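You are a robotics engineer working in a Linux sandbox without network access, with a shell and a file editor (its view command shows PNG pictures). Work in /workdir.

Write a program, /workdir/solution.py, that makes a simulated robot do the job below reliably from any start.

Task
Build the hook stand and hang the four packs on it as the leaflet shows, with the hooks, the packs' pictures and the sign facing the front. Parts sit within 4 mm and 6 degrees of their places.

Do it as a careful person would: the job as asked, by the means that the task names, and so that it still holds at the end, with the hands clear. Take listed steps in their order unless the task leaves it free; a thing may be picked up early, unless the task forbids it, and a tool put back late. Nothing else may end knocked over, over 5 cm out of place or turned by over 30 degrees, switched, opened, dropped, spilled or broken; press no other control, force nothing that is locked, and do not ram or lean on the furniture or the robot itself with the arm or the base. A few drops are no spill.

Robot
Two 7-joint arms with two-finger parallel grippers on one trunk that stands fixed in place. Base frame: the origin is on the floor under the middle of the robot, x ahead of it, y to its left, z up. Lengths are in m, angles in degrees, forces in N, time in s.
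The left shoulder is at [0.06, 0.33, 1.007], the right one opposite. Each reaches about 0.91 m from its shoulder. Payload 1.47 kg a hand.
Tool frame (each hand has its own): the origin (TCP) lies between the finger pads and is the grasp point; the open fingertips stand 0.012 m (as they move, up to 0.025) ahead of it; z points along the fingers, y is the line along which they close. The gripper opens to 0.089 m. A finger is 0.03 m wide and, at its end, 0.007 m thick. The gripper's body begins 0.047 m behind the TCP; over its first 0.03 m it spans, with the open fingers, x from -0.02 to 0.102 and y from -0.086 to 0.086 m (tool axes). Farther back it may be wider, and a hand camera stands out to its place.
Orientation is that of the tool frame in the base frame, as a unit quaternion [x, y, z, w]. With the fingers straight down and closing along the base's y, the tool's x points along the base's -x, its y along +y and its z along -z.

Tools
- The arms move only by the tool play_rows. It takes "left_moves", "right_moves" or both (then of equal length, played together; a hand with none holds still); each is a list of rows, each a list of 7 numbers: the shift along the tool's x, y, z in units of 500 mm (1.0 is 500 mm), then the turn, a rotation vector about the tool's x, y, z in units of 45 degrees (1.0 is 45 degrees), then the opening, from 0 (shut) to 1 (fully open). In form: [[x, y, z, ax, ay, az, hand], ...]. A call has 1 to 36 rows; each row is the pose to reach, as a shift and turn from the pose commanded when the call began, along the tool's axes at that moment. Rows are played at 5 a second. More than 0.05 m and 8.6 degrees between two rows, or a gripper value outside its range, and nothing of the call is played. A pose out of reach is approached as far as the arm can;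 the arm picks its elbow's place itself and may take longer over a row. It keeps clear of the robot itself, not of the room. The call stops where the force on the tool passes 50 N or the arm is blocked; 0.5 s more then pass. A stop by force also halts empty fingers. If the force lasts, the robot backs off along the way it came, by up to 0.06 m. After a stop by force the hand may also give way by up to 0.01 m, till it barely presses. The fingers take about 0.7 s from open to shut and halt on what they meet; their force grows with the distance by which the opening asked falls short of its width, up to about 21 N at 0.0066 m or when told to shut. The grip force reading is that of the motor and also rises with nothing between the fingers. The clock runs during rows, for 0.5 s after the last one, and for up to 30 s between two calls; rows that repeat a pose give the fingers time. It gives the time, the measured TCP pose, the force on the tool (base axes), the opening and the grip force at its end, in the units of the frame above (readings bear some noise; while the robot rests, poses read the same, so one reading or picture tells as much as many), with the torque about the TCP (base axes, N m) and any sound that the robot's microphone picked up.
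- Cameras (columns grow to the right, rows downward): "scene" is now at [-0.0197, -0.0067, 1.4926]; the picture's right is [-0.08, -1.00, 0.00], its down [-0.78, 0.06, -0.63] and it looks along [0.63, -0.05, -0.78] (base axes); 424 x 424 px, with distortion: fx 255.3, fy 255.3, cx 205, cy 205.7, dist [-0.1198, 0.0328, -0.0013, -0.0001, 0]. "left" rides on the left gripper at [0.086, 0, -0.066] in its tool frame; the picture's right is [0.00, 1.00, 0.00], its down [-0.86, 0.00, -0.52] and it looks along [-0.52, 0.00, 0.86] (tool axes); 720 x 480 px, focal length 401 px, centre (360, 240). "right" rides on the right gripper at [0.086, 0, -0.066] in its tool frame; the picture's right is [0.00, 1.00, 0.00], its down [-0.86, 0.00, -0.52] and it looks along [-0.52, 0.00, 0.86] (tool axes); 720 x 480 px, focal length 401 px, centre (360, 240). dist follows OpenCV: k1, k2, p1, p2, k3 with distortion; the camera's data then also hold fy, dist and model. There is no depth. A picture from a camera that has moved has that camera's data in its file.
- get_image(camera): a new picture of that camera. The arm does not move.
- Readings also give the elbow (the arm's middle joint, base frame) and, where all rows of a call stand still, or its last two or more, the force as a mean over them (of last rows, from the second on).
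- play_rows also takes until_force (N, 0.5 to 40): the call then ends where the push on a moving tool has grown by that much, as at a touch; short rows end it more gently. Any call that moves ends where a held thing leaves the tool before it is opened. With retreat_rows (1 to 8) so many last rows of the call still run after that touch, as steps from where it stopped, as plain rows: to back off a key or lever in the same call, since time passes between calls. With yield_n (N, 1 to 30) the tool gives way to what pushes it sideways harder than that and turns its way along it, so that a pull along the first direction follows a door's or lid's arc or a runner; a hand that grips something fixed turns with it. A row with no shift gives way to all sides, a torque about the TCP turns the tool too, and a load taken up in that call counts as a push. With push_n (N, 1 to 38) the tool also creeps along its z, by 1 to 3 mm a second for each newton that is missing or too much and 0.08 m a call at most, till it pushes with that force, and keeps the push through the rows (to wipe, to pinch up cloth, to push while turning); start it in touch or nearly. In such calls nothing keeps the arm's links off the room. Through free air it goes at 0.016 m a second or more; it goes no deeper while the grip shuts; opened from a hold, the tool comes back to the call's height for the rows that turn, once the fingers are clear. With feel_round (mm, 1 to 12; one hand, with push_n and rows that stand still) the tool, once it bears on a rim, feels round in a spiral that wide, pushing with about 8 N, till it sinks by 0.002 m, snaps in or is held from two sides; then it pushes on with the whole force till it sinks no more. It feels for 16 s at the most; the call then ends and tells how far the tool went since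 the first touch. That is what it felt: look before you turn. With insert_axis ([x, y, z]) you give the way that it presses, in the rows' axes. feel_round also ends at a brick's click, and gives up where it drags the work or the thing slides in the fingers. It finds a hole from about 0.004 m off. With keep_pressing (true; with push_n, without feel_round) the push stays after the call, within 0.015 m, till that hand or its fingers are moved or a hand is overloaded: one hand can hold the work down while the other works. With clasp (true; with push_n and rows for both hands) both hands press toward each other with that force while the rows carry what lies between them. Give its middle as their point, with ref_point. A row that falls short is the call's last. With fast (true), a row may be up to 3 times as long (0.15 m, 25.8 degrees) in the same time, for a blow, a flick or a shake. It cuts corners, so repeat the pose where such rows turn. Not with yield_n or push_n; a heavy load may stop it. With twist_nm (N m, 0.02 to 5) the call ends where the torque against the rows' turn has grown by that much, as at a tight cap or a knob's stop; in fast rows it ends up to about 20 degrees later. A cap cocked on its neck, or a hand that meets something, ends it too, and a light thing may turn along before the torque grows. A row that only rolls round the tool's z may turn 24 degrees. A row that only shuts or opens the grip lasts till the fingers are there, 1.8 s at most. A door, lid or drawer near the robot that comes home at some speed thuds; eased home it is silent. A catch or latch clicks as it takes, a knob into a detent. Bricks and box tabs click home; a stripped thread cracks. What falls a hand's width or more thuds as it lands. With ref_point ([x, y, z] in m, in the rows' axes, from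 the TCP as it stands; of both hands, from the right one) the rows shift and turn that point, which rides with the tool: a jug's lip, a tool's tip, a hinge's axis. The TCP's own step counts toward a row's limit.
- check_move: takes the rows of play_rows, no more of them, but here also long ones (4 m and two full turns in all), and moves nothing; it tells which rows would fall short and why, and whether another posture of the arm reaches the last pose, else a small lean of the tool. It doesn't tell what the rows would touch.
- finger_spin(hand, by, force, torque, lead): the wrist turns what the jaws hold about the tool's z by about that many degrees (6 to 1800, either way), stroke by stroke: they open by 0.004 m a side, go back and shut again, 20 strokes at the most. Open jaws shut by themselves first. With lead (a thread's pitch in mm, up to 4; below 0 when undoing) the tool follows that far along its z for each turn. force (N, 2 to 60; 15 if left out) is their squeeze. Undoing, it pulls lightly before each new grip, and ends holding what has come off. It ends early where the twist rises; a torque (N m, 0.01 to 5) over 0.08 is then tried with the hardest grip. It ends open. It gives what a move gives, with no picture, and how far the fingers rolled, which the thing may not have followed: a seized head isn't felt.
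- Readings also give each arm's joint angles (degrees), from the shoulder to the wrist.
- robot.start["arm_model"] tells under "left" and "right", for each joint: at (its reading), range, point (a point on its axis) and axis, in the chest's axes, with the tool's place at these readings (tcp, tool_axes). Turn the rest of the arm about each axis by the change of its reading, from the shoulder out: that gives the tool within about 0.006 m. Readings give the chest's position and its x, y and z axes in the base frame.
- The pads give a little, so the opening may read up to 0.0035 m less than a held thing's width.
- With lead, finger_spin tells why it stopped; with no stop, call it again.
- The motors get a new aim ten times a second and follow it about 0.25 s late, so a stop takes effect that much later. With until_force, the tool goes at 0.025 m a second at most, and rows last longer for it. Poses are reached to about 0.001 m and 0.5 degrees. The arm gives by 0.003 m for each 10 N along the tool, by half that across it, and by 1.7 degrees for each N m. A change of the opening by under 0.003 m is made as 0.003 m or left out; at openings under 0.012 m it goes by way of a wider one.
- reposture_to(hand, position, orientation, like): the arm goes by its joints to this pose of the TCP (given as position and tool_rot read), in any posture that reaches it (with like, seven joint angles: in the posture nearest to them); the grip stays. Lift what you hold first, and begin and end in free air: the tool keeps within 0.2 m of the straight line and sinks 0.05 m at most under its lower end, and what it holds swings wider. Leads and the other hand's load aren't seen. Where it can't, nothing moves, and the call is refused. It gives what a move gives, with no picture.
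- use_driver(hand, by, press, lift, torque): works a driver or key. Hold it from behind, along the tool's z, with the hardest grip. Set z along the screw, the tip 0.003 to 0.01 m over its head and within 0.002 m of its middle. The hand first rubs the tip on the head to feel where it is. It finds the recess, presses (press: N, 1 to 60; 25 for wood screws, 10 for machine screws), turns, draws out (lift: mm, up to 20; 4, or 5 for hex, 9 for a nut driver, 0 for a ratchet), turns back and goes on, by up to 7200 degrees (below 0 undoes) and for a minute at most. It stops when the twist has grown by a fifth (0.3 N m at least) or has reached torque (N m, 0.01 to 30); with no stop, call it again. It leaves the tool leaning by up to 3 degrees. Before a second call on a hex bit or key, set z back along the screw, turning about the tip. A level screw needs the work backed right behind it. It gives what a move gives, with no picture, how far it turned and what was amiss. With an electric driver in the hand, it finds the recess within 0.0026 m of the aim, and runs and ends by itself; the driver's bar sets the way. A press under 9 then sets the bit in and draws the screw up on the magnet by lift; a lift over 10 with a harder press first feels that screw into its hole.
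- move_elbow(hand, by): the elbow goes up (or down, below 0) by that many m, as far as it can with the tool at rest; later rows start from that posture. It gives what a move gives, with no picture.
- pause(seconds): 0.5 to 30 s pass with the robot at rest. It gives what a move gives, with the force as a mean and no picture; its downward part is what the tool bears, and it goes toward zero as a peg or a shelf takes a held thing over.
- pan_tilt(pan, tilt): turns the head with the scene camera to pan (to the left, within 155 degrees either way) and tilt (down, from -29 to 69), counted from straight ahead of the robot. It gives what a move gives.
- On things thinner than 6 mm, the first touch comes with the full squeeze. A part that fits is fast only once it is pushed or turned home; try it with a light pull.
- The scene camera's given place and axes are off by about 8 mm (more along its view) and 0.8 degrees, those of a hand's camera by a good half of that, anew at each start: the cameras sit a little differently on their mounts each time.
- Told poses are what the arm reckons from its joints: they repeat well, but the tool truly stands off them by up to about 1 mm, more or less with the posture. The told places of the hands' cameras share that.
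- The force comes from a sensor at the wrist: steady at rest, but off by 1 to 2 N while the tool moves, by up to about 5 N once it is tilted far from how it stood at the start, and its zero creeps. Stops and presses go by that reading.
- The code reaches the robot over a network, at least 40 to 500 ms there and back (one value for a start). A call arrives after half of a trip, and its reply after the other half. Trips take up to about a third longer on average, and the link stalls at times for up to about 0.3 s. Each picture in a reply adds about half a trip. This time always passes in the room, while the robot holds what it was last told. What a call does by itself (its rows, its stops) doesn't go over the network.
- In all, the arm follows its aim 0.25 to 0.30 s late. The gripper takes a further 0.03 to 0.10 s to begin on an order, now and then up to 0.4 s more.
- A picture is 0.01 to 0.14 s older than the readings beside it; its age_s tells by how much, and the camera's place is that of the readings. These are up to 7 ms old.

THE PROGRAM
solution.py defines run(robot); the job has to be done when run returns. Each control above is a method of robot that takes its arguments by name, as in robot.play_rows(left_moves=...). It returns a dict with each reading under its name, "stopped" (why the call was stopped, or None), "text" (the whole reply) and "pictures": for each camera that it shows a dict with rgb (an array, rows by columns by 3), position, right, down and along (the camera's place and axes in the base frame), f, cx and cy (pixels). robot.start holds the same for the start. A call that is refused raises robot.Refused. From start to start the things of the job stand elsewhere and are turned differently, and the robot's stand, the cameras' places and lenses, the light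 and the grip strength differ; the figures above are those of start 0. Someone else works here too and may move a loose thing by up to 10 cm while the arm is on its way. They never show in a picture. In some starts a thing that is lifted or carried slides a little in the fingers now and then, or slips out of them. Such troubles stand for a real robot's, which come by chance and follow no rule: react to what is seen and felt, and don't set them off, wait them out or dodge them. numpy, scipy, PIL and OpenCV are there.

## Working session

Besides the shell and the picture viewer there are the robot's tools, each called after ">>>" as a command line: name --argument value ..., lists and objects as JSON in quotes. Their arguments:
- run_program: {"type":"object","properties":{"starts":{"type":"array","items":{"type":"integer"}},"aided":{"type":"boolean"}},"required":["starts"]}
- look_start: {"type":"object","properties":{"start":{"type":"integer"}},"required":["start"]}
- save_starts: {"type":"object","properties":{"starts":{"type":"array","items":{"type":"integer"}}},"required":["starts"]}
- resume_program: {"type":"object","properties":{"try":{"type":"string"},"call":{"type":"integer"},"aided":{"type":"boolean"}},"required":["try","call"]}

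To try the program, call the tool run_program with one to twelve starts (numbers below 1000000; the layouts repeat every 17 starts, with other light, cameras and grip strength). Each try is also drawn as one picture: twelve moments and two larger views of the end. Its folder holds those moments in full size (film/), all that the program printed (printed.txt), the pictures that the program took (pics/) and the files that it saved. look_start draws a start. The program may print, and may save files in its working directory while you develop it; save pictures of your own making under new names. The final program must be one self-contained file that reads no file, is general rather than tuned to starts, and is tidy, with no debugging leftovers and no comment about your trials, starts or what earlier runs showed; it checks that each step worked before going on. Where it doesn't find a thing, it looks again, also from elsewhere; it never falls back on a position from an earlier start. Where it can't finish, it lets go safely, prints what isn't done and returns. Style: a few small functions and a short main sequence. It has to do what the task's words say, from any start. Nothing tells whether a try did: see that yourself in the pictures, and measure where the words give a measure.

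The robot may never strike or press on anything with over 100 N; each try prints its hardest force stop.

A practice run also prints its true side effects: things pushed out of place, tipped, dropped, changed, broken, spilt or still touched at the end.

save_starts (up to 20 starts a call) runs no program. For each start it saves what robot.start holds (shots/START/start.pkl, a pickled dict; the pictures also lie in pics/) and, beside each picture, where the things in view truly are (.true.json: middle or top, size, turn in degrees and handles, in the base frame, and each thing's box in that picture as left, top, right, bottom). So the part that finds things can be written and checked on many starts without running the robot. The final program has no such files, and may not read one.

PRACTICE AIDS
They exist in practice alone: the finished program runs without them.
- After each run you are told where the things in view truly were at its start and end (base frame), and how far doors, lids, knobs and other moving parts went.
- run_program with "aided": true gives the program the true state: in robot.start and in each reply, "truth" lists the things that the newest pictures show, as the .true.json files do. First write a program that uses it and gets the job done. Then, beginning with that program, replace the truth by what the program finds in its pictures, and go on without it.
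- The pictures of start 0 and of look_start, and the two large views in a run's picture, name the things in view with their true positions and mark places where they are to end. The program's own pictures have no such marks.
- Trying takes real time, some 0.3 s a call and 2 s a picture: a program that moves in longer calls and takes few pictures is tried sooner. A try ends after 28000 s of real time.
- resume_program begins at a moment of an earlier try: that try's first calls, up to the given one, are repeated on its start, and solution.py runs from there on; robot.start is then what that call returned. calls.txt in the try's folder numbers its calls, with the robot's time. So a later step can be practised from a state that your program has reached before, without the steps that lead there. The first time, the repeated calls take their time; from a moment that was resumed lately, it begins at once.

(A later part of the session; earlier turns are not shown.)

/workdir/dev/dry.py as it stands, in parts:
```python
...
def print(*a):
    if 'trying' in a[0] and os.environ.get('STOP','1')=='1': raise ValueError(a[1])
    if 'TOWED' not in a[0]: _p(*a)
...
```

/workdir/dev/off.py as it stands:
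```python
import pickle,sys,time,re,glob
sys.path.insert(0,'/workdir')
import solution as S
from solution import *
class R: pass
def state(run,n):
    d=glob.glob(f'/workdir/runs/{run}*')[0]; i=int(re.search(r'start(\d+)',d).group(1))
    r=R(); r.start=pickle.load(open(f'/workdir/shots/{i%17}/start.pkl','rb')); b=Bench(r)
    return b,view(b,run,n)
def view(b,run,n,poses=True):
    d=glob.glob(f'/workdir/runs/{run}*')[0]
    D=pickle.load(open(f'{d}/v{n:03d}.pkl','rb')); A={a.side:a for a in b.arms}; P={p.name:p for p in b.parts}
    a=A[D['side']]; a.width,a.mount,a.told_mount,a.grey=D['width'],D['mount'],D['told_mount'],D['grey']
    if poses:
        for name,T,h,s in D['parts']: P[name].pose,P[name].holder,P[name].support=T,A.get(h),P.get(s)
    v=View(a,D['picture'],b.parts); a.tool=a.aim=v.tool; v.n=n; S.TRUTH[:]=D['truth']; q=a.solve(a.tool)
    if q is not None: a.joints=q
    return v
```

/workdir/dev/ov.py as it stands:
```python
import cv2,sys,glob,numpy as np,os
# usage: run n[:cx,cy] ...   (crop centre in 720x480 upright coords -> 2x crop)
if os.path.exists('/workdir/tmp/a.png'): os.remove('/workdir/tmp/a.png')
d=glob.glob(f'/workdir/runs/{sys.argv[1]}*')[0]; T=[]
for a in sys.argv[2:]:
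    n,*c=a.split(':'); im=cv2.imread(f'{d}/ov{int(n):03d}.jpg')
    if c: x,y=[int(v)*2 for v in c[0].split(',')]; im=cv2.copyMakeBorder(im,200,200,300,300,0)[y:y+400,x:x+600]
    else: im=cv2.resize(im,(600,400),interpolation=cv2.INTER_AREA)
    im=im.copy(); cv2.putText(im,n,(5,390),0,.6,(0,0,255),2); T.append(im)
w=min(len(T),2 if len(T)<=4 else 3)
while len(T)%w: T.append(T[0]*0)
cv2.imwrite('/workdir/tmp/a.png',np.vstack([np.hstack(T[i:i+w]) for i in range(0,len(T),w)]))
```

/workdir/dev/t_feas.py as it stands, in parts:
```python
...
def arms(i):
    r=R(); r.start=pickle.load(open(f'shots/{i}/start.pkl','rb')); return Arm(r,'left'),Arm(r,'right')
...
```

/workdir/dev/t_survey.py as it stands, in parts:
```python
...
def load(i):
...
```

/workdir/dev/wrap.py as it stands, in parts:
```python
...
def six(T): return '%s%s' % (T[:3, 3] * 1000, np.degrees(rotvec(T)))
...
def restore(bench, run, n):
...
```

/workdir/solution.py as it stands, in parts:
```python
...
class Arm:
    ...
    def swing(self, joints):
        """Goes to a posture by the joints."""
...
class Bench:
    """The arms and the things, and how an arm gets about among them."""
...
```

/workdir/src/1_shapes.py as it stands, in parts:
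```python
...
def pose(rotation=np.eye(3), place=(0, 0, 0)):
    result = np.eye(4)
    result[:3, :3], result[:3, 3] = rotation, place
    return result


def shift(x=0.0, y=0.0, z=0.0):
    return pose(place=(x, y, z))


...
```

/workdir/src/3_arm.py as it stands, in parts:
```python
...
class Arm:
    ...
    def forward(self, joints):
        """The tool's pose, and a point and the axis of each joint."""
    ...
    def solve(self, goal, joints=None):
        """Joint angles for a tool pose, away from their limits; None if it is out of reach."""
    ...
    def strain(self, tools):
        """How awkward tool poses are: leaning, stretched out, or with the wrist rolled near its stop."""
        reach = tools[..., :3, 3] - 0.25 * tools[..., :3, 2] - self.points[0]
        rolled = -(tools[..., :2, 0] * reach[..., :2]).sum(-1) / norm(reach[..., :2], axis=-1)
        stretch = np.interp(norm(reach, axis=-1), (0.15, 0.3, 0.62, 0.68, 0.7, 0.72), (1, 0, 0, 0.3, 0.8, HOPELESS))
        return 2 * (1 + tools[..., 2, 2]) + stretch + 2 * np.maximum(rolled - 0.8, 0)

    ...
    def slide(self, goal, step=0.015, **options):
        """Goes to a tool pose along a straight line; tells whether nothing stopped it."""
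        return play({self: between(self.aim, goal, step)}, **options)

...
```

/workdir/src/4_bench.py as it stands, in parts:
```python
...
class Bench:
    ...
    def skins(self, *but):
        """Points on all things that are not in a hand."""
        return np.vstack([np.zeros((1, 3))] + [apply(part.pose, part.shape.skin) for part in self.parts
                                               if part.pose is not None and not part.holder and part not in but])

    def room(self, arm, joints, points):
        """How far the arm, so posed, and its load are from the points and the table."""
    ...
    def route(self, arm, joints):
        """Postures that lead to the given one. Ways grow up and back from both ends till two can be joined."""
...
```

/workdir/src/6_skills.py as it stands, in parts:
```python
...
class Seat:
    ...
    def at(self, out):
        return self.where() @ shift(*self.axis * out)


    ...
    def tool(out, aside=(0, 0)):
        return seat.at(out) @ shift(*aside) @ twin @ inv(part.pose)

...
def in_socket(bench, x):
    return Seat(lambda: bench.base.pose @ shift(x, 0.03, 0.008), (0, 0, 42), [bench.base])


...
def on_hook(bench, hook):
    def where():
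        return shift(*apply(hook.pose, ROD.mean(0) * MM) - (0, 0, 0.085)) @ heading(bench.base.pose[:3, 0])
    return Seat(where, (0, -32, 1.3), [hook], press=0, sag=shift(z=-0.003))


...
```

```bash
cd /workdir && cat > dev/tl.sh <<'E'
# tail of log before traceback: tl.sh run n
cd /workdir; echo "== $1"; grep -v '^ *$' runs/$1/printed.txt | sed '/^Traceback/,$d' | tail -${2:-10} | sed 's/play_rows //; s/until_force/uf/; s/  */ /g' | cut -c1-${3:-170}
E
sh dev/tl.sh 016_start13 5 230; sh dev/tl.sh 016_start14 14; sh dev/tl.sh 016_start15 44 | head -20; sh dev/tl.sh 016_start16 60 | sed -n '/PLAN sign/,$p' | head -24;  sh dev/tl.sh 016_start19 6; sh dev/tl.sh 016_start22 6; grep 'fit hook\|fit cross' runs/016_start19/printed.txt | grep -v '\*' | awk '{printf "%s %s%s %s; ", $1,$3,$4,($NF=="UNSEEN"?$(NF-1):$NF)}'
```

```text
== 016_start13
 v64 fit cross bar moved [-0.3 0.1 -0. ][ 0. 0. -0.] agree 0.82 err [-0.6 -0.5 0.3] yaw -0.4 tilt 0.0/0 
 #66 right {'uf': 5} f [0.1 0. 0.3] w 21.8 T [0. 3. 1.] 
 #68 right {'uf': 10} f [-0.1 -0.2 -0.8] w 8.1 T [ 2. 0. -1.] 
 v70 fit cross bar* moved [0.5 0. 0.2][-0. -0.7 -0. ] agree 0.87 err [-0.8 -0.6 1. ] yaw -0.5 tilt 0.6/0 
 #71 reposture_to right {} f [0.3 0. 0.6] w 0.0 T [ 0. 5. -1.] stopped (right hand): the held thing left the tool; the commanded pose is now the measured 
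== 016_start14
 v295 fit red pack moved [ 0.2 0.3 -0.4][-1.2 0.2 -1.3] agree 0.93 err [0.6 0.6 1.7] yaw 0.3 tilt 1.4/1 
#295 PLAN green pack right w 40 at [-0. -1.7 81.7] tilt 10 cam [-0. 1. 0.2] cost 0.0 cpu 46
 v300 fit green pack moved [-0.3 -0.3 -0.1][-0. -0. -0.7] agree 0.94 err [-0.2 0.3 0.4] yaw -0.1 tilt 0.1/0 
 #302 right {'uf': 5} f [0.2 0. 0.2] w 53.9 T [1. 3. 1.] 
 #304 right {'uf': 10} f [ 0.2 -0.1 -0.4] w 39.7 T [1. 3. 0.] 
 v306 fit green pack* moved [ 0.1 -0.8 -0.2][ 0.1 -0. -0. ] agree 1.00 err [ 0.1 -0.1 0.1] yaw 0.0 tilt 0.2/0 
 v309 fit green pack* moved [ 0. -0.2 -0.5][0.2 0. 0. ] agree 0.79 err [ 0.3 -0.4 -0.8] yaw -0.4 tilt 0.2/0 
 v309 fit hook 2 moved [ 0.1 -0.4 0. ][0. 0. 0.3] agree 0.61 err [1.7 0.2 1.3] yaw -0.3 tilt 2.6/3 
 #310 right {'uf': 10} f [ 0.1 0.1 -0.5] w 39.7 T [ 0. 1. -1.] 
 v312 fit green pack* moved [ 0. -0. -0.2][0.1 0. 0. ] agree 0.67 err [-0.6 -0.5 -1.1] yaw -0.4 tilt 0.3/0 
 v312 fit hook 2 moved [-0.7 -0.1 -0.1][ 0. -0.3 0.7] agree 0.71 err [1.4 0.2 1.2] yaw 0.4 tilt 2.6/3 
 #314 right {'uf': 5} f [ 0. 0. -0.3] w 39.7 T [ 1. 2. -1.] 
 v316 fit green pack* moved [ 0. -0. 0.][ 0. -0. -0.] agree 0.25 err [ 0.1 -0.5 -1.3] yaw -0.4 tilt 0.2/1 UNSEEN
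trying again: the green pack has slid in the fingers
== 016_start15
TOWCOST 100.97 1.29
TOW [(-0.135, array([661.9, -70. ]), 50), (0.135, array([609.7, -29.7]), 76)] ['cross bar']
#32 PLAN cross bar left w 8 at [-0. 0. 29.8] tilt 0 cam [-1. 0. -0.] cost 0.0 cpu 27
 v37 fit cross bar moved [-0.2 -0.3 0.5][-0. -0. 0.] agree 0.78 err [0.1 0.5 0.7] yaw -0.3 tilt 0.0/0 
 #39 left {'uf': 5} f [-0.4 -0.2 -0.5] w 21.6 T [ 3. -4. 1.] 
 #41 left {'uf': 10} f [ 0. -0.2 -0.9] w 7.9 T [4. 0. 1.] 
 v43 fit cross bar* moved [ 0.6 -0. 0.2][-0. -0.8 0.1] agree 0.74 err [-0.5 -0.4 0.8] yaw -0.2 tilt 0.8/0 
 v46 fit cross bar* moved [ 0.2 0. -0.1][-0. -0.1 0. ] agree 0.74 err [0.2 0.1 0.2] yaw 0.2 tilt 0.1/1 
 #47 left {'uf': 10} f [ 0. -0.3 -1.1] w 7.9 T [ 4. -1. 1.] 
 v49 fit cross bar* moved [ 0.1 0. -0. ][ 0. -0.1 0. ] agree 0.74 err [-0.1 0.2 0.9] yaw 0.2 tilt 0.2/1 
 #51 left {'uf': 5} f [-0.5 0.1 -0.8] w 7.9 T [ 4. -6. 2.] stopped in row 5 (left hand): the force on the tool changed by as much as was asked; the c 
 v53 fit cross bar* moved [ 0.2 -0. -0. ][-0. -0.7 0. ] agree 0.74 err [-0.3 -0.2 0.5] yaw 0.1 tilt 1.1/0 
 misfit cross bar 3.6 [-0.4 -0.3 0.8]
 #54 left {'uf': 10} f [-0.3 -0.1 -1.8] w 7.9 T [ 2. -4. 1.] 
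 v56 fit cross bar* moved [-0. 0. 0.1][ 0. -0. -0.] agree 0.73 err [-0.2 -0.3 0.4] yaw 0.1 tilt 0.5/1 
 #58 left {'uf': 5} f [-0.3 0.2 0.8] w 7.9 T [-20. -1. -2.] stopped in row 5 (left hand): the force on the tool changed by as much as was asked; the c 
 v60 fit cross bar* moved [ 0.1 -0. 0.1][-0. -1.1 0. ] agree 0.69 err [-0.5 -0.7 0.7] yaw 0.1 tilt 1.0/0 
 misfit cross bar 3.7 [0.2 0.9 1. ]
 #61 left {'uf': 10} f [ 0.1 0. -1.2] w 7.9 T [1. 3. 1.] 
#400 PLAN sign left w 4 at [-1.1 0. 48.5] tilt -10 cam [-1. 0. -0.2] cost 0.0 cpu 61
 v405 fit sign moved [-0.6 -0.3 -0. ][ 0. -0. 0.1] agree 0.93 err [0.4 0.1 0.6] yaw 0.2 tilt 0.0/0 
 #407 left {'uf': 5} f [ 0. -0.5 -0.4] w 18.1 T [ 9. 1. -1.] 
 #409 left {'uf': 10} f [ 0. -0.3 -1.1] w 4.0 T [ 7. 3. -1.] 
 v411 fit sign* moved [ 0.8 -0.1 -0.7][ 0. -1. 0.] agree 1.00 err [0.5 0.4 0.3] yaw 0.4 tilt 0.9/0 
 v416 fit sign* moved [ 1.5 -0.1 -0.8][-0. -2. 0.] agree 0.96 err [ 0.4 -0.2 4.8] yaw 0.3 tilt 2.1/1 
 v416 fit post 1 moved [0. 0. 0.][ 0. -0. -0.] agree 0.36 err [ 0.8 -0.4 3.1] yaw -0.9 tilt 0.3/0 UNSEEN
 v416 fit post 2 moved [ 0. 0. -0.][ 0. -0. -0.] agree 0.00 err [ 0.7 -0.3 0.3] yaw -0.3 tilt 0.2/0 UNSEEN
 #417 left {'uf': 10} f [ 0.4 -1.2 -1.3] w 4.0 T [ 6. -2. 2.] 
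 v419 fit sign* moved [ 0.2 -0.1 -0.3][-0. -0.2 -0.1] agree 0.96 err [ 0.6 -1.1 3.6] yaw 0.2 tilt 0.3/3 
 v419 fit post 1 moved [0. 0. 0.][ 0. -0. -0.] agree 0.00 err [ 0.8 -0.4 3.1] yaw -0.9 tilt 0.3/0 UNSEEN
 v419 fit post 2 moved [ 0. 0. -0.][ 0. -0. -0.] agree 0.00 err [ 0.7 -0.3 0.3] yaw -0.3 tilt 0.2/0 UNSEEN
 #421 left {'uf': 5} f [-0.1 -0.4 -0.2] w 4.0 T [-11. -11. 1.] stopped in row 9 (left hand): the force on the tool changed by as much as was asked; the c 
 v423 fit sign* moved [ 0.8 -0. -0.8][ 0. -1. -0.] agree 1.00 err [ 0.4 -0.9 3. ] yaw 0.2 tilt 1.5/1 
 misfit sign 8.9 [1.8 0.4 5. ]
 #424 left {'uf': 10} f [ 0.5 -1.2 -1.5] w 4.0 T [ 0. 2. -3.] 
 v426 fit sign* moved [ 0.3 -0. -0.4][-0. -0.3 -0.1] agree 0.97 err [ 0. -1.4 2.2] yaw -0.4 tilt 0.5/3 
 v426 fit post 1 moved [0. 0. 0.][ 0. -0. -0.] agree 0.00 err [ 0.8 -1.4 3.1] yaw -0.9 tilt 0.3/1 UNSEEN
 v426 fit post 2 moved [ 0. 0. -0.][ 0. -0. -0.] agree 0.00 err [ 0.7 -0.3 0.3] yaw -0.3 tilt 0.2/1 UNSEEN
 #428 left {'uf': 5} f [-0.3 -0.3 0.8] w 4.0 T [-20. -17. -3.] stopped in row 9 (left hand): the force on the tool changed by as much as was asked; the c 
 v430 fit sign* moved [ 0.5 -0. -0.6][ 0. -0.6 -0. ] agree 1.00 err [ 0.1 -1. 2.4] yaw -0.4 tilt 0.6/1 
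 misfit sign 5.1 [1.3 0.2 3.4]
 #431 left {'uf': 10} f [ 0.4 -0.8 -1.3] w 4.0 T [2. 1. 0.] 
 v433 fit sign* moved [ 0.2 -0. -0.2][ 0. -0.3 0. ] agree 1.00 err [ 0.3 -1.9 2. ] yaw -0.3 tilt 0.5/2 
== 016_start19
#376 PLAN red pack right w 40 at [-0. -3.4 81.3] tilt -20 cam [-0. -0.9 -0.3] cost 0.0 cpu 61
 v382 fit red pack moved [-1. 1. -0.5][-0. -0. -0.1] agree 0.99 err [ 0.3 -0.2 0.2] yaw -0.0 tilt 0.0/0 
 #384 right {'uf': 5} f [-0.3 -0.2 0.1] w 54.4 T [ 4. -4. 2.] 
 #386 right {'uf': 10} f [-0.4 -0.1 -0.3] w 39.6 T [ 3. -6. 0.] 
 v388 fit red pack* moved [ 0.3 0.3 -0.1][-0.3 -0.2 0.1] agree 0.91 err [-0. -0.6 -0.5] yaw -0.2 tilt 0.2/0 
 REFUSED reposture_to it found no way there; nothing moved
== 016_start22
#169 PLAN post 2 left w 10 at [ -0. -3.4 191.9] tilt -30 cam [-0. -0.9 -0.5] cost 0.0 cpu 35
 v174 fit post 2 moved [-0. -0. 0.2][ 0. 0.1 -0.1] agree 0.94 err [-1.3 -0. -0.4] yaw 0.3 tilt 0.1/0 
 #176 left {'uf': 5} f [ 0.2 0. -1.2] w 24.0 T [ 4. -7. -3.] 
 #178 left {'uf': 10} f [ 0.6 -0.4 -2.1] w 10.0 T [ 9. -3. 1.] 
 v180 fit post 2* moved [-0. 0.1 0.3][ 0.2 0. -0. ] agree 0.99 err [-0.7 0.4 0.3] yaw 0.5 tilt 0.2/0 
 REFUSED reposture_to it found no way there; nothing moved
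v36 crossbar 0.1/0; misfit bar2.6 1.4]; v57 crossbar 0.5/0; v155 crossbar 0.5/0; misfit bar2.2 -0.5]; v176 crossbar 0.1/0; v181 hook2 2.1/1; v192 crossbar 0.4/0; v195 crossbar 0.4/0; misfit 22.1 1.9]; v203 hook2 2.5/2; v209 hook3 2.1/2; v220 crossbar 0.4/0; v223 crossbar 0.3/0; misfit 32.6 2.3]; v231 hook3 2.7/1; v237 hook1 2.3/2; v248 crossbar 0.2/0; v251 crossbar 0.1/0; misfit 12.0 1.5]; v259 hook1 2.8/0; v264 hook4 2.4/2; v275 crossbar 0.2/0; v278 crossbar 0.3/0; misfit 40.7 -0.2]; v286 hook4 3.1/3; v303 hook3 2.8/1; v306 hook3 2.8/1; v331 hook4 3.1/3; v334 hook4 3.5/3; v358 hook2 2.6/6; v361 hook2 3.3/6; v368 hook2 3.4/5; 
```

```bash
cd /workdir && cat > dev/slides.py <<'E'
import sys,glob,pickle,numpy as np
from numpy.linalg import inv,norm
from scipy.spatial.transform import Rotation
np.set_printoptions(suppress=True,precision=1,linewidth=200)
_N = dict(base='stand base', board='parts board', cross='cross bar', sign='offer sign', red='hair tie pack', green='dental floss pack', yellow='plaster pack', purple='lip balm pack', leaflet='leaflet', post='stand post', hook='display hook')
for d in sorted(sum([glob.glob(f'runs/{a}*') for a in sys.argv[1:]],[])):
    last=None; n=0
    for f in sorted(glob.glob(d+'/v*.pkl')):
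        D=pickle.load(open(f,'rb')); p=D['picture']; C=np.eye(4); C[:3,:3]=Rotation.from_matrix(np.array([p['right'],p['down'],p['along']]).T).as_matrix(); C[:3,3]=p['position']; T=C@inv(D['told_mount'])
        h=[x for x in D['parts'] if x[2]==D['side']]
        if not h: last=None; continue
        c=[t for t in D['truth'] if t['name']==_N[h[0][0].split()[0]]]
        if not c: continue
        t=min(c,key=lambda t:norm(t['centre']-(T@h[0][1])[:3,3])); loc=(inv(T)@[*t['centre'],1])[:3]*1000
        if last is None: n+=1
        elif norm(loc-last)>1.2: print(d[5:],f[-8:-4],h[0][0],loc-last,'tilt',t['tilt'])
        last=loc
    print(d[5:],n,'carries')
E
python3 dev/slides.py 014 016; grep -A16 'PLAN hook 3' runs/016_start19/printed.txt | sed 's/play_rows //; s/until_force/uf/; s/  */ /g' | cut -c1-140; python3 -c "
import pickle;print(pickle.load(open('runs/016_start19/v203.pkl','rb'))['truth'][:4])"
```

```text
014_start1 v208 hook 2 [-0.6 -1.  -0.9] tilt 3
014_start1 v341 yellow pack [-0.2  1.4  0.4] tilt 1
014_start1 13 carries
014_start9 v071 post 2 [-0.6 -0.6  0.9] tilt 0
014_start9 10 carries
016_start10 0 carries
016_start11 v094 post 1 [ 0.9 -0.7  0.2] tilt 0
016_start11 v189 hook 2 [ 1.  -0.4 -0.7] tilt 4
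016_start11 12 carries
016_start12 v047 sign [0.1 1.2 0.4] tilt 1
016_start12 v230 hook 4 [-0.5 -1.1 -0.6] tilt 2
016_start12 v311 hook 1 [ 0.8 -0.7 -0.6] tilt 1
016_start12 v398 purple pack [0.2 0.9 0.9] tilt 1
016_start12 12 carries
016_start13 2 carries
016_start14 v232 hook 3 [-1.3 -0.2  0.5] tilt 1
016_start14 10 carries
016_start15 1 carries
016_start16 v088 post 2 [ 0.4 -0.1 -1.2] tilt 0
016_start16 v113 post 1 [-1.3 -0.8  2.7] tilt 0
016_start16 v149 cross bar [-1.1  0.2  2.2] tilt 2
016_start16 v376 red pack [0.7 0.  1. ] tilt 5
016_start16 v416 sign [ 0.5 -0.8  5.3] tilt 1
016_start16 v440 sign [ 0.1 -0.7  1. ] tilt 2
016_start16 v454 sign [-1.2  0.2  0.2] tilt 2
016_start16 13 carries
016_start19 v192 hook 2 [ 1.7 -0.5  2. ] tilt 0
016_start19 v303 yellow pack [-0.5  0.3  4.7] tilt 0
016_start19 12 carries
016_start21 v054 cross bar [ 1.  -0.8 -0.5] tilt 0
016_start21 v103 post 1 [ 0.6  1.2 -0.7] tilt 0
016_start21 v245 hook 2 [1.6 0.2 0.5] tilt 1
016_start21 v336 red pack [-0.1  0.7 -1.1] tilt 0
016_start21 13 carries
016_start22 v074 cross bar [0.4 1.4 0.7] tilt 1
016_start22 v151 post 1 [-0.5 -0.9 -0.6] tilt 1
016_start22 4 carries
#203 PLAN hook 3 left w 15 at [-3.1 0. 13.7] tilt -10 cam [-1. 0. -0.2] cost 0.0 cpu 49
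 v209 fit hook 3 moved [ 0.7 -0.5 0.1][ 0. 0.1 -0.6] agree 0.83 err [-0.5 -0.3 -0.3] yaw -0.1 tilt 2.1/2 
 #211 left {'uf': 5} f [-0.6 0.8 0.8] w 28.7 T [-12. -6. 1.] 
 #213 left {'uf': 10} f [-0.3 0.8 0.4] w 14.8 T [-12. -4. 0.] 
 v215 fit hook 3* moved [-0. -0.1 0.1][ 0.1 0.1 -0.1] agree 0.96 err [ 0.5 -0.8 -1.1] yaw -0.1 tilt 2.1/1 
 v220 fit hook 3* moved [-0.3 -0.1 0.4][-0.1 2.2 -0. ] agree 0.94 err [-0. 0.3 -0.2] yaw -0.1 tilt 2.1/1 
 v220 fit cross bar moved [ 0.2 -0.2 -0.1][ 0. -0. -0.] agree 0.80 err [-0.7 -1. -0.6] yaw -0.1 tilt 0.4/0 
 #221 left {'uf': 10} f [-0.3 1. 0.4] w 14.8 T [-16. -6. 3.] 
 v223 fit hook 3* moved [-0.4 0.1 0.5][ 0. 0.9 -0.1] agree 0.98 err [0.2 0.4 0.5] yaw -0.2 tilt 0.9/3 
 v223 fit cross bar moved [ 0. 0.1 -0.1][-0. -0.2 0. ] agree 0.80 err [-0.8 -1. -0.7] yaw -0.1 tilt 0.3/0 
 #225 left {'uf': 5} f [-0.4 1.4 4.9] w 14.8 T [-15. -5. 2.] 
 v227 fit hook 3* moved [-0.4 0.1 0.3][ 0.1 -0.3 -0.1] agree 0.89 err [-0.1 0.6 0.3] yaw -0.3 tilt 0.6/4 
 misfit hook 3 2.6 [-0.2 0.9 2.3]
 v231 fit hook 3 moved [-1.5 -1.2 -0.2][-0.3 0.4 0.8] agree 0.88 err [ 0.5 0.9 -0.2] yaw 0.5 tilt 2.7/1 
#231 PLAN hook 1 left w 15 at [-3.1 0. 13.7] tilt -10 cam [-1. 0. -0.2] cost 0.0 cpu 50
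 v237 fit hook 1 moved [ 0.8 -0.6 0.2][ 0.3 0. -0.7] agree 0.84 err [ 0.2 0.1 -0.5] yaw -0.3 tilt 2.3/2 
 #239 left {'uf': 5} f [-0.4 0.9 0.7] w 28.7 T [-14. -5. 0.] 
[{'name': 'stand base', 'centre': [0.584, 0.016, 0.765], 'size': [0.31, 0.13, 0.05], 'yaw': -106.0, 'tilt': 0, 'foot_top_z': [0.74, 0.79]}, {'name': 'stand post', 'centre': [0.65, 0.138, 0.849], 'size': [0.016, 0.016, 0.202], 'yaw': -106.0, 'tilt': 0, 'foot_top_z': [0.748, 0.95]}, {'name': 'stand post', 'centre': [0.576, -0.122, 0.849], 'size': [0.016, 0.016, 0.202], 'yaw': -106.0, 'tilt': 0, 'foot_top_z': [0.748, 0.95]}, {'name': 'cross bar', 'centre': [0.613, 0.007, 0.921], 'size': [0.289, 0.019, 0.026], 'yaw': 74.0, 'tilt': 0, 'foot_top_z': [0.908, 0.934]}]
```

```bash
cd /workdir && cat > tmp/t.py <<'E'
import sys; sys.path.insert(0,'dev')
from off import *
for n in (223,227,231,251,255,259,278,282,286):
    b,v=state('016_start19',n)
    h=[p for p in b.hooks if p.holder] or [min(b.hooks,key=lambda p:norm(p.middle-v.tool[:3,3]))]
    t=min([t for t in S.TRUTH if t['name']=='display hook'],key=lambda t:norm(t['centre']-h[0].middle))
    print(n,v.tool[:3,3]*1000,six(inv(b.bar.pose)@h[0].world),'%.1f'%(b.bar.pose[2,3]*1000),t['centre'],t['foot_top_z'],t['tilt'])
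for run,n,name in(('016_start19',388,'red pack'),('016_start22',180,'post 2')):
    b,v=state(run,n); a=v.arm; p=[p for p in b.parts if p.holder][0]
    seats=[on_hook(b,b.hooks[0])] if 'pack' in name else [in_socket(b,-.135)]
    print(np.degrees(a.joints))
    for tw in p.shape.twins:
        T=seats[0].at(seats[0].depth+.025)@tw@inv(p.pose); q=a.solve(T)
        if q is None: continue
        print(' strain %.2f'%a.strain(T),[np.degrees(x).round() for x in b.route(a,q)])
print(np.degrees(a.low),np.degrees(a.high))
E
python3 tmp/t.py; python3 dev/ov.py 016_start19 223:360,160 227:360,160 231:360,230 282:360,160
```

```text
223 [604.3 -21.9 966.1] [-33.1   0.1  44.6][   0.6    0.  -180. ] 907.7 [0.574, -0.017, 0.944] [0.931, 0.957] 3
227 [605.  -22.7 943.6] [-33.2  -0.9  22.9][ -0.1   0.2 179.9] 907.6 [0.575, -0.018, 0.922] [0.909, 0.934] 4
231 [607.6 -10.  993.1] [-32.8  -0.9  23.3][  0.5   4.6 179.8] 907.6 [0.574, -0.017, 0.921] [0.908, 0.933] 1
251 [641.  106.3 967. ] [98.9  0.3 45.3][   0.2   -0.1 -180. ] 908.5 [0.611, 0.111, 0.945] [0.932, 0.957] 3
255 [642.1 105.7 944. ] [98.7 -0.9 22.1][ -0.3   0.6 180. ] 909.0 [0.612, 0.11, 0.922] [0.909, 0.934] 3
259 [644.7 117.1 994.4] [99.  -0.9 22.5][ -1.1   5.  179.8] 909.0 [0.611, 0.11, 0.921] [0.909, 0.933] 0
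278 [586.2 -84.  967.3] [-99.2  -0.   45.1][ -0.4   0.1 179.9] 909.0 [0.556, -0.078, 0.946] [0.933, 0.959] 3
282 [586.2 -84.2 943.2] [-99.5  -0.2  20.8][ -0.6   0.4 179.8] 909.0 [0.556, -0.079, 0.922] [0.909, 0.934] 4
286 [589.7 -71.1 994.9] [-99.4  -0.2  20.8][ -0.8   4.6 179.8] 909.0 [0.556, -0.078, 0.92] [0.906, 0.933] 3
[ -2.3  -5.6  -0.  144.4  30.2  31.8 105.4]
 strain 0.25 [array([ -5., -27.,  -0., 140.,  19.,  56., 117.]), array([  52.,   26.,   -0.,   71.,  -19.,   76., -109.]), array([  49.,   36.,   -0.,   80.,  -21.,   58., -105.])]
[   8.    25.4   -0.    88.5  -23.4   42.4 -133.4]
 strain 0.57 [array([ 45.,  39.,   0.,  65.,  23.,  54., 132.])]
 strain 6.59 [array([   9.,   22.,   -0.,   86.,  -21.,   48., -136.]), array([  58.,   53.,   -0.,   39.,  -28.,   76., -111.])]
[-169.3 -110.3 -169.3   30.  -169.3  -89.3 -169.3] [169.3 112.3 169.3 175.3 169.3 172.3 169.3]
```

View /workdir/tmp/a.png

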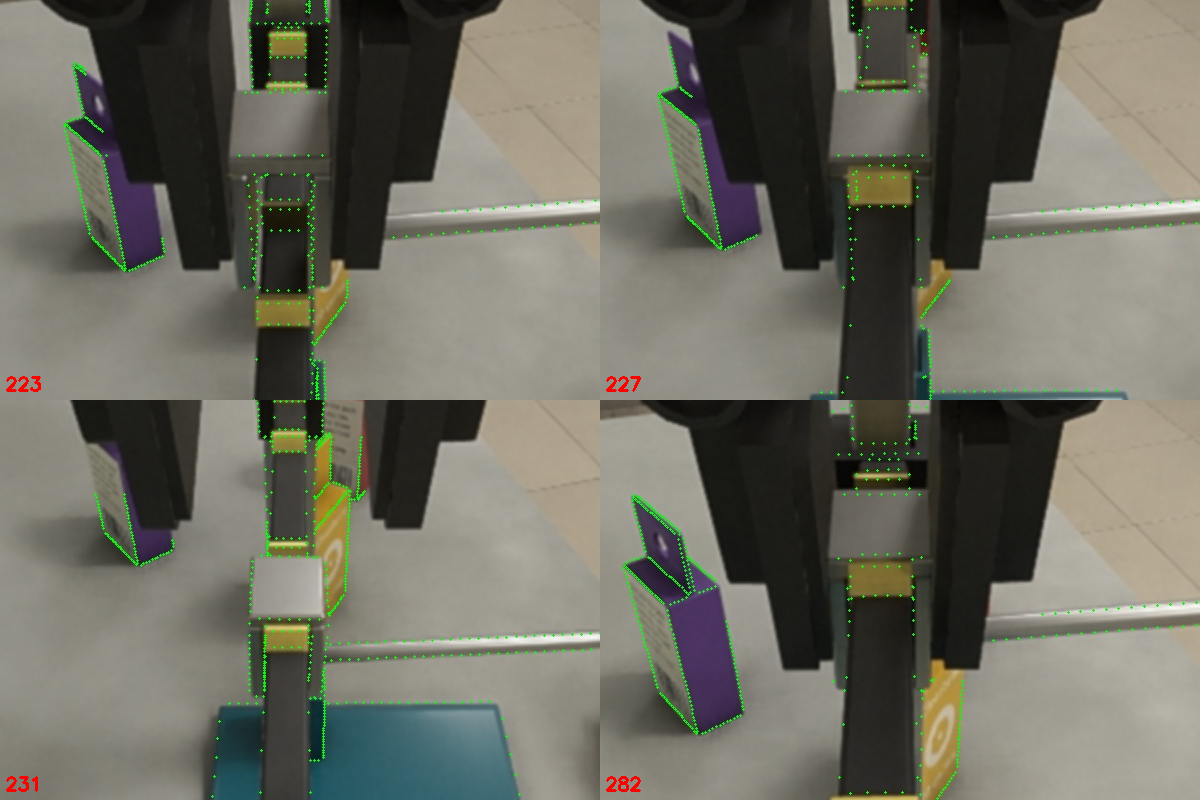

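```bash
cd /workdir && cat > dev/x.sh <<'E'
# x.sh file : solution = src + wrap + experiment (defines _run)
cd /workdir && cat src/[1-9]*.py dev/wrap.py $1 > solution.py && python3 -c "import solution"
E
cat > tmp/x.py <<'E'
def _run(robot):
    b=Bench(robot); restore(b,'016_start22',180); a=b.arms[0]
    q0=a.joints.copy(); print(np.degrees(q0))
    q1=np.radians([45,39,0,65,23,54,132.])
    for s in (1,.9,.75,.5,1):
        try: a.swing(q0+(q1-q0)*s); print('ok',s,np.degrees(a.joints))
        except robot.Refused: print('refused',s)
E
sh dev/x.sh tmp/x.py
```

```text
(no output)
```

>>> resume_program --try "016_start22" --call 180

```text
start 22: the program ran to its end; ended at 347 s after 8 calls; force stops 0; side effects: hk post0 is still touched; picture: runs/017_start22/film.png
truly, at the start (base frame, m): stand base middle [0.744, -0.132, 0.765], turned 99.0 degrees; stand post middle [0.754, 0.279, 0.853], turned -66.0 degrees; stand post middle [0.791, 0.197, 0.853], turned -66.0 degrees; cross bar middle [0.575, -0.186, 0.753], turned -84.0 degrees; display hook middle [0.646, 0.26, 0.78], turned -66.0 degrees; display hook middle [0.666, 0.216, 0.78], turned -66.0 degrees; display hook middle [0.686, 0.172, 0.78], turned -66.0 degrees; display hook middle [0.706, 0.129, 0.78], turned -66.0 degrees; hair tie pack middle [0.733, -0.49, 0.788], turned -50.0 degrees; dental floss pack middle [0.681, -0.363, 0.788], turned -106.0 degrees; plaster pack middle [0.562, -0.383, 0.788], turned -87.0 degrees; lip balm pack middle [0.791, -0.385, 0.788], turned -105.0 degrees; offer sign middle [0.487, -0.107, 0.769], turned 80.0 degrees
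truly, at the end (base frame, m): stand base middle [0.559, -0.101, 0.765], turned 97.0 degrees; stand post middle [0.753, 0.278, 0.903], turned -66.0 degrees; stand post middle [0.513, 0.029, 0.849], turned -83.0 degrees; cross bar middle [0.65, -0.533, 0.753], turned -30.0 degrees; hair tie pack middle [0.733, -0.49, 0.788], turned -50.0 degrees; dental floss pack middle [0.681, -0.363, 0.788], turned -106.0 degrees; plaster pack middle [0.562, -0.383, 0.788], turned -87.0 degrees; lip balm pack middle [0.791, -0.385, 0.788], turned -105.0 degrees; offer sign middle [0.471, -0.442, 0.769], turned 90.0 degrees; parts board middle [0.717, 0.213, 0.765], turned -66.0 degrees
```

```bash
cd /workdir && sh dev/tl.sh 017_start22 20
```

```text
== 017_start22
[ 7. 25.5 1.2 88.4 -24.1 42.6 -133. ]
 REFUSED reposture_to it found no way there; nothing moved
refused 1
 REFUSED reposture_to it found no way there; nothing moved
refused 0.9
 REFUSED reposture_to it found no way there; nothing moved
refused 0.75
 REFUSED reposture_to it found no way there; nothing moved
refused 0.5
 REFUSED reposture_to it found no way there; nothing moved
refused 1
END calls 181 real 6 cpu 2
```

```bash
cd /workdir && cat > tmp/x.py <<'E'
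def _run(robot):
    b=Bench(robot); restore(b,'016_start22',180); a=b.arms[0]
    q0=a.joints.copy(); T0=a.tool; P=b.skins()
    q1=np.radians([45,39,0,65,23,54,132.])
    print('room',[round(b.room(a,q0+(q1-q0)*s,P)*1000) for s in np.linspace(0,1,21)])
    print('z',[round(a.forward(q0+(q1-q0)*s)[0][2,3]*1000) for s in np.linspace(0,1,11)])
    def sw(q,tag):
        try: a.swing(q); print('ok',tag,np.degrees(a.joints)); return True
        except robot.Refused: print('refused',tag)
    for s in (.3,.15,.05):
        if sw(q0+(q1-q0)*s,s): sw(q0,'back'); break
    for k in range(6):
        a.slide(shift(z=.02)@a.aim)
        if sw(q1,'up%d'%k): break
E
sh dev/x.sh tmp/x.py
```

```text
(no output)
```

>>> resume_program --try "016_start22" --call 180

```text
start 22: the program ran to its end; ended at 361 s after 17 calls; force stops 0; side effects: hk post0 is still touched; picture: runs/018_start22/film.png
truly, at the start (base frame, m): stand base middle [0.744, -0.132, 0.765], turned 99.0 degrees; stand post middle [0.754, 0.279, 0.853], turned -66.0 degrees; stand post middle [0.791, 0.197, 0.853], turned -66.0 degrees; cross bar middle [0.575, -0.186, 0.753], turned -84.0 degrees; display hook middle [0.646, 0.26, 0.78], turned -66.0 degrees; display hook middle [0.666, 0.216, 0.78], turned -66.0 degrees; display hook middle [0.686, 0.172, 0.78], turned -66.0 degrees; display hook middle [0.706, 0.129, 0.78], turned -66.0 degrees; hair tie pack middle [0.733, -0.49, 0.788], turned -50.0 degrees; dental floss pack middle [0.681, -0.363, 0.788], turned -106.0 degrees; plaster pack middle [0.562, -0.383, 0.788], turned -87.0 degrees; lip balm pack middle [0.791, -0.385, 0.788], turned -105.0 degrees; offer sign middle [0.487, -0.107, 0.769], turned 80.0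 degrees
truly, at the end (base frame, m): stand base middle [0.559, -0.101, 0.765], turned 97.0 degrees; stand post middle [0.753, 0.278, 1.023], turned -65.0 degrees; stand post middle [0.513, 0.029, 0.849], turned -83.0 degrees; cross bar middle [0.65, -0.533, 0.753], turned -30.0 degrees; hair tie pack middle [0.733, -0.49, 0.788], turned -50.0 degrees; dental floss pack middle [0.681, -0.363, 0.788], turned -106.0 degrees; plaster pack middle [0.562, -0.383, 0.788], turned -87.0 degrees; lip balm pack middle [0.791, -0.385, 0.788], turned -105.0 degrees; offer sign middle [0.471, -0.442, 0.769], turned 90.0 degrees; parts board middle [0.717, 0.213, 0.765], turned -66.0 degrees
```

```bash
cd /workdir && sh dev/tl.sh 018_start22 30 | grep -v REFUSED
```

```text
== 018_start22
room [25, 24, 23, 28, 45, 50, 50, 45, 40, 36, 35, 45, 50, 50, 50, 50, 50, 48, 50, 25, 23]
z [993, 992, 991, 990, 990, 991, 992, 994, 997, 1001, 1006]
ok 0.3 [ 19.5 29.5 -0.6 81.5 -9. 45.8 -54.1]
ok back [ 5.7 25.5 2.9 88.4 -25.4 42.8 -132.1]
refused up0
refused up1
refused up2
refused up3
refused up4
refused up5
END calls 189 real 17 cpu 2
```

```bash
cd /workdir && cat > tmp/x.py <<'E'
def _run(robot):
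    b=Bench(robot); restore(b,'016_start22',180); a=b.arms[0]
    q0=a.joints.copy(); T0=a.tool; P=b.skins()
    q1=np.radians([45,39,0,65,23,54,132.])
    def sw(q,tag):
        try: a.swing(q); print('ok',tag,np.degrees(a.joints)); return True
        except robot.Refused: print('refused',tag)
    for s in (.42,0,.36,0,.25,.5,.75,1,.5,0):
        sw(q0+(q1-q0)*s,s)
    print([round(np.degrees(np.arccos((a.forward(q0+(q1-q0)*s)[0]@inv(T0))[2,2]))) for s in (.25,.3,.36,.42,.5,.75)])
E
sh dev/x.sh tmp/x.py
```

```text
(no output)
```

>>> resume_program --try "016_start22" --call 180

```text
start 22: the program ran to its end; ended at 369 s after 13 calls; force stops 0; side effects: hk post0 is still touched; picture: runs/019_start22/film.png
truly, at the start (base frame, m): stand base middle [0.744, -0.132, 0.765], turned 99.0 degrees; stand post middle [0.754, 0.279, 0.853], turned -66.0 degrees; stand post middle [0.791, 0.197, 0.853], turned -66.0 degrees; cross bar middle [0.575, -0.186, 0.753], turned -84.0 degrees; display hook middle [0.646, 0.26, 0.78], turned -66.0 degrees; display hook middle [0.666, 0.216, 0.78], turned -66.0 degrees; display hook middle [0.686, 0.172, 0.78], turned -66.0 degrees; display hook middle [0.706, 0.129, 0.78], turned -66.0 degrees; hair tie pack middle [0.733, -0.49, 0.788], turned -50.0 degrees; dental floss pack middle [0.681, -0.363, 0.788], turned -106.0 degrees; plaster pack middle [0.562, -0.383, 0.788], turned -87.0 degrees; lip balm pack middle [0.791, -0.385, 0.788], turned -105.0 degrees; offer sign middle [0.487, -0.107, 0.769], turned 80.0 degrees
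truly, at the end (base frame, m): stand base middle [0.559, -0.101, 0.765], turned 97.0 degrees; stand post middle [0.541, -0.242, 0.915], turned -173.0 degrees; stand post middle [0.513, 0.029, 0.849], turned -83.0 degrees; cross bar middle [0.65, -0.533, 0.753], turned -30.0 degrees; display hook middle [0.646, 0.26, 0.78], turned -66.0 degrees; hair tie pack middle [0.733, -0.49, 0.788], turned -50.0 degrees; dental floss pack middle [0.681, -0.363, 0.788], turned -106.0 degrees; plaster pack middle [0.562, -0.383, 0.788], turned -87.0 degrees; lip balm pack middle [0.791, -0.385, 0.788], turned -105.0 degrees; offer sign middle [0.471, -0.442, 0.769], turned 90.0 degrees
```

```bash
cd /workdir && sh dev/tl.sh 019_start22 30 | grep -v REFUSED
```

```text
== 019_start22
ok 0.42 [ 22.8 31.1 0.8 78.7 -4.3 47.2 -21.7]
ok 0 [ 5.9 25.4 2.6 88.6 -25.1 42.6 -132.3]
ok 0.36 [ 21.3 30.3 -0.2 80.1 -6.4 46.6 -37.9]
ok 0 [ 5.9 25.4 2.6 88.7 -25. 42.4 -132.4]
ok 0.25 [ 16.4 28.9 1.2 82.5 -12.7 45.5 -66.6]
ok 0.5 [26.6 32.2 -0.3 76.9 0.3 48. -1.1]
ok 0.75 [36.9 35.8 -1.9 70.6 13. 51.6 64.7]
ok 1 [ 46.5 39.2 -2.3 64.7 24.7 54.6 131.1]
refused 0.5
refused 0
[37, 42, 48, 51, 53, 37]
END calls 189 real 27 cpu 1
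```

```bash
cd /workdir && cat > dev/packs.py <<'E'
import sys,glob,pickle,numpy as np
from numpy.linalg import inv,norm
for d in sorted(sum([glob.glob(f'runs/{a}*') for a in sys.argv[1:]],[])):
    out={}
    for f in sorted(glob.glob(d+'/v*.pkl')):
        D=pickle.load(open(f,'rb')); B=D['parts'][0][1]
        if B is None: continue
        for t in D['truth']:
            if 'pack' in t['name'] and .87<t['centre'][2]<.885:
                p=(inv(B)@[*t['centre'],1])[:3]*1000
                if abs(p[1]+8)<12 and abs(p[0])<110: out.setdefault(t['name'],[]).append((f[-7:-4],'%.0f%s'%(p[1]+8,'*' if t['centre'][2]>.8785 else '')))
    for k,v in out.items(): print(d[5:],k[:5],v[0][0],' '.join(x[1] for x in v))
E
python3 dev/packs.py 014 016; grep -A1 'misfit .* pack' runs/016_start{21,11}/printed.txt -h | sed 's/  */ /g' | grep -v '^--' | cut -c1-120
```

```text
014_start1 hair  295 1 0 0 0 0 0 0 0 0 0 0 0 0 -0 -0 -0 -0 -0 -0 0 0 0 0 0 0 0
014_start1 lip b 322 -0 -1 -1 -1 -1 -1 -1 -1 -1 -1 -1 -1 -1 -1 -1 -1 -1 -1 -1 -1
014_start1 plast 348 0* -1 -1 -1 -1 -1 -1 0 0 0 0 0 0 0
014_start1 denta 375 -0* -0 -0 -0 -0 -0 -0 -0
014_start9 hair  254 -1* -2 -2 -2 -2 -2 -2 -1 -1 -1 -1 -1 -1 -1
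014_start9 denta 281 -2* -2 -2 -2 -2 -2 -2 -2
014_start9 lip b 307 -0* -1
016_start11 lip b 272 2* 1 1 1 1 1 1 1 1 1 1 1 1 1 1 1 1 1 1 1 1 1 1 1 1 1 1 1 1 1
016_start11 plast 300 3* 2 2 2 2 2 2 2 2 2 2 2 2 2 2 2 2 2 2 2 2 2 2 2
016_start11 denta 328 -0* -2 -2 -2 -2 -2 -2 -2 -2 -2 -2 -2 -2 -2 -2 -2 -2 -2
016_start11 hair  356 2* 1 1 1 1 1 1 1 1 1 1 1
016_start12 plast 347 -2* -2 -2 -2 -2 -2 -2 -2 -2 -2 -2 -2 -2 -2 -2 -2 -2 -2
016_start12 denta 377 -2* -2 -2 -2 -2 -2 -2 -2 -2 -2 -2 -2
016_start12 lip b 405 -2* -3 -3 -3 -3 -3
016_start14 hair  291 -1* -2 -2 -2 -2 -2 -2
016_start14 denta 316 -1*
016_start16 plast 295 2* 2 2 2 2 2 2 3 3 3 3 3 3 3 3 3 3 3 3 3 3 3 3 3 3 3 3 3 3 3 2 3 2 3 3 3 2 2 2 3 2
016_start16 denta 321 2* 2 2 2 2 2 2 2 2 2 2 2 3 2 2 2 2 2 2 2 2 2 2 2 1 2 2 2 2 2 1 2 2 2 1
016_start16 lip b 349 2* 2 2 2 2 2 2 2 2 2 2 2 2 2 2 2 2 3 2 3 2 2 3 3 2 3 2 3 2
016_start16 hair  383 2 1 1 1 1 1 1 1 1 1 1 2 1 1 1 1 -0 1 1 1 1
016_start19 plast 310 -1* -3 -3 -3 -3 -3 -3 -1 -1 -1 -1 -1 -1 -1 -1 -2 -2 -2
016_start19 lip b 338 0* 2 2 2 2 2 2 2 2 1 1 1
016_start19 denta 365 1* 0 -1 -1 -1
016_start21 hair  343 -1* -3 -3 -3 -3 -3 -3 -3 -3 -3 -3 -3 -3 -3 -3 -3 -3 -3 -3 -3 -3 -3 -3 -3 -3 -3 -3 -3 -3 -4
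016_start21 plast 371 -2* -4 -4 -4 -4 -4 -4 -4 -4 -4 -4 -4 -4 -4 -4 -4 -4 -4 -4 -4 -4 -4 -5 -5
016_start21 denta 399 -2* -4 -4 -4 -4 -4 -3 -3 -3 -3 -3 -3 -3 -3 -3 -3 -4 -4
016_start21 lip b 425 -2* -3 -3 -3 -3 -3 -3 -4
 misfit red pack 1.6 [ 1.4 -0.4 -0.4]
 v347 fit red pack moved [-1.3 -3. -0.4][-0.8 1. -0.1] agree 0.89 err [-0.9 0.8 -0. ] yaw -0.5 tilt 1.1/1 
 misfit yellow pack 1.9 [ 1.6 -0.9 -0.4]
 v375 fit yellow pack moved [0.1 0.1 0.2][ 1.1 0. -0.4] agree 0.61 err [-2.5 0.4 1.9] yaw 0.0 tilt 1.0/1 
 misfit green pack 1.3 [ 1.1 -0.5 -0. ]
 v403 fit green pack moved [ 0.3 0. -0.1][ 1.5 -0. -0.3] agree 0.49 err [-2.9 0.2 2. ] yaw 0.3 tilt 1.7/1 
 misfit purple pack 0.5 [ 0.4 0.1 -0.1]
 v429 fit purple pack moved [ 0.3 -2.7 -0.3][-0.2 0.2 0.2] agree 0.56 err [-0.3 0.7 3.3] yaw 0.5 tilt 0.2/0 
 misfit purple pack 0.9 [ 0.7 -0.5 -0.2]
 v276 fit purple pack moved [-0.1 0.2 -0.2][-0.1 -0.3 -0.4] agree 0.51 err [-0.4 0.6 0.7] yaw -0.8 tilt 0.4/1 
 misfit yellow pack 0.7 [-0.1 -0.5 0.2]
 v304 fit yellow pack moved [ 0.4 1. -0.3][-1.1 0. -1.5] agree 0.61 err [0.9 1. 2.6] yaw -1.0 tilt 1.0/3 
 misfit green pack 0.8 [-0.4 -0.2 0.5]
 v332 fit green pack moved [ 1.7 0. -0.1][ 1.2 -1. 2.2] agree 0.50 err [1.5 0.4 2.8] yaw 0.4 tilt 1.6/2 
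 misfit red pack 0.7 [ 0.1 -0.7 -0.2]
 v360 fit red pack moved [1.3 0.3 0. ][-0.1 -0.4 -0.6] agree 0.55 err [-0.6 -0.4 2.5] yaw -0.3 tilt 0.5/1 
```

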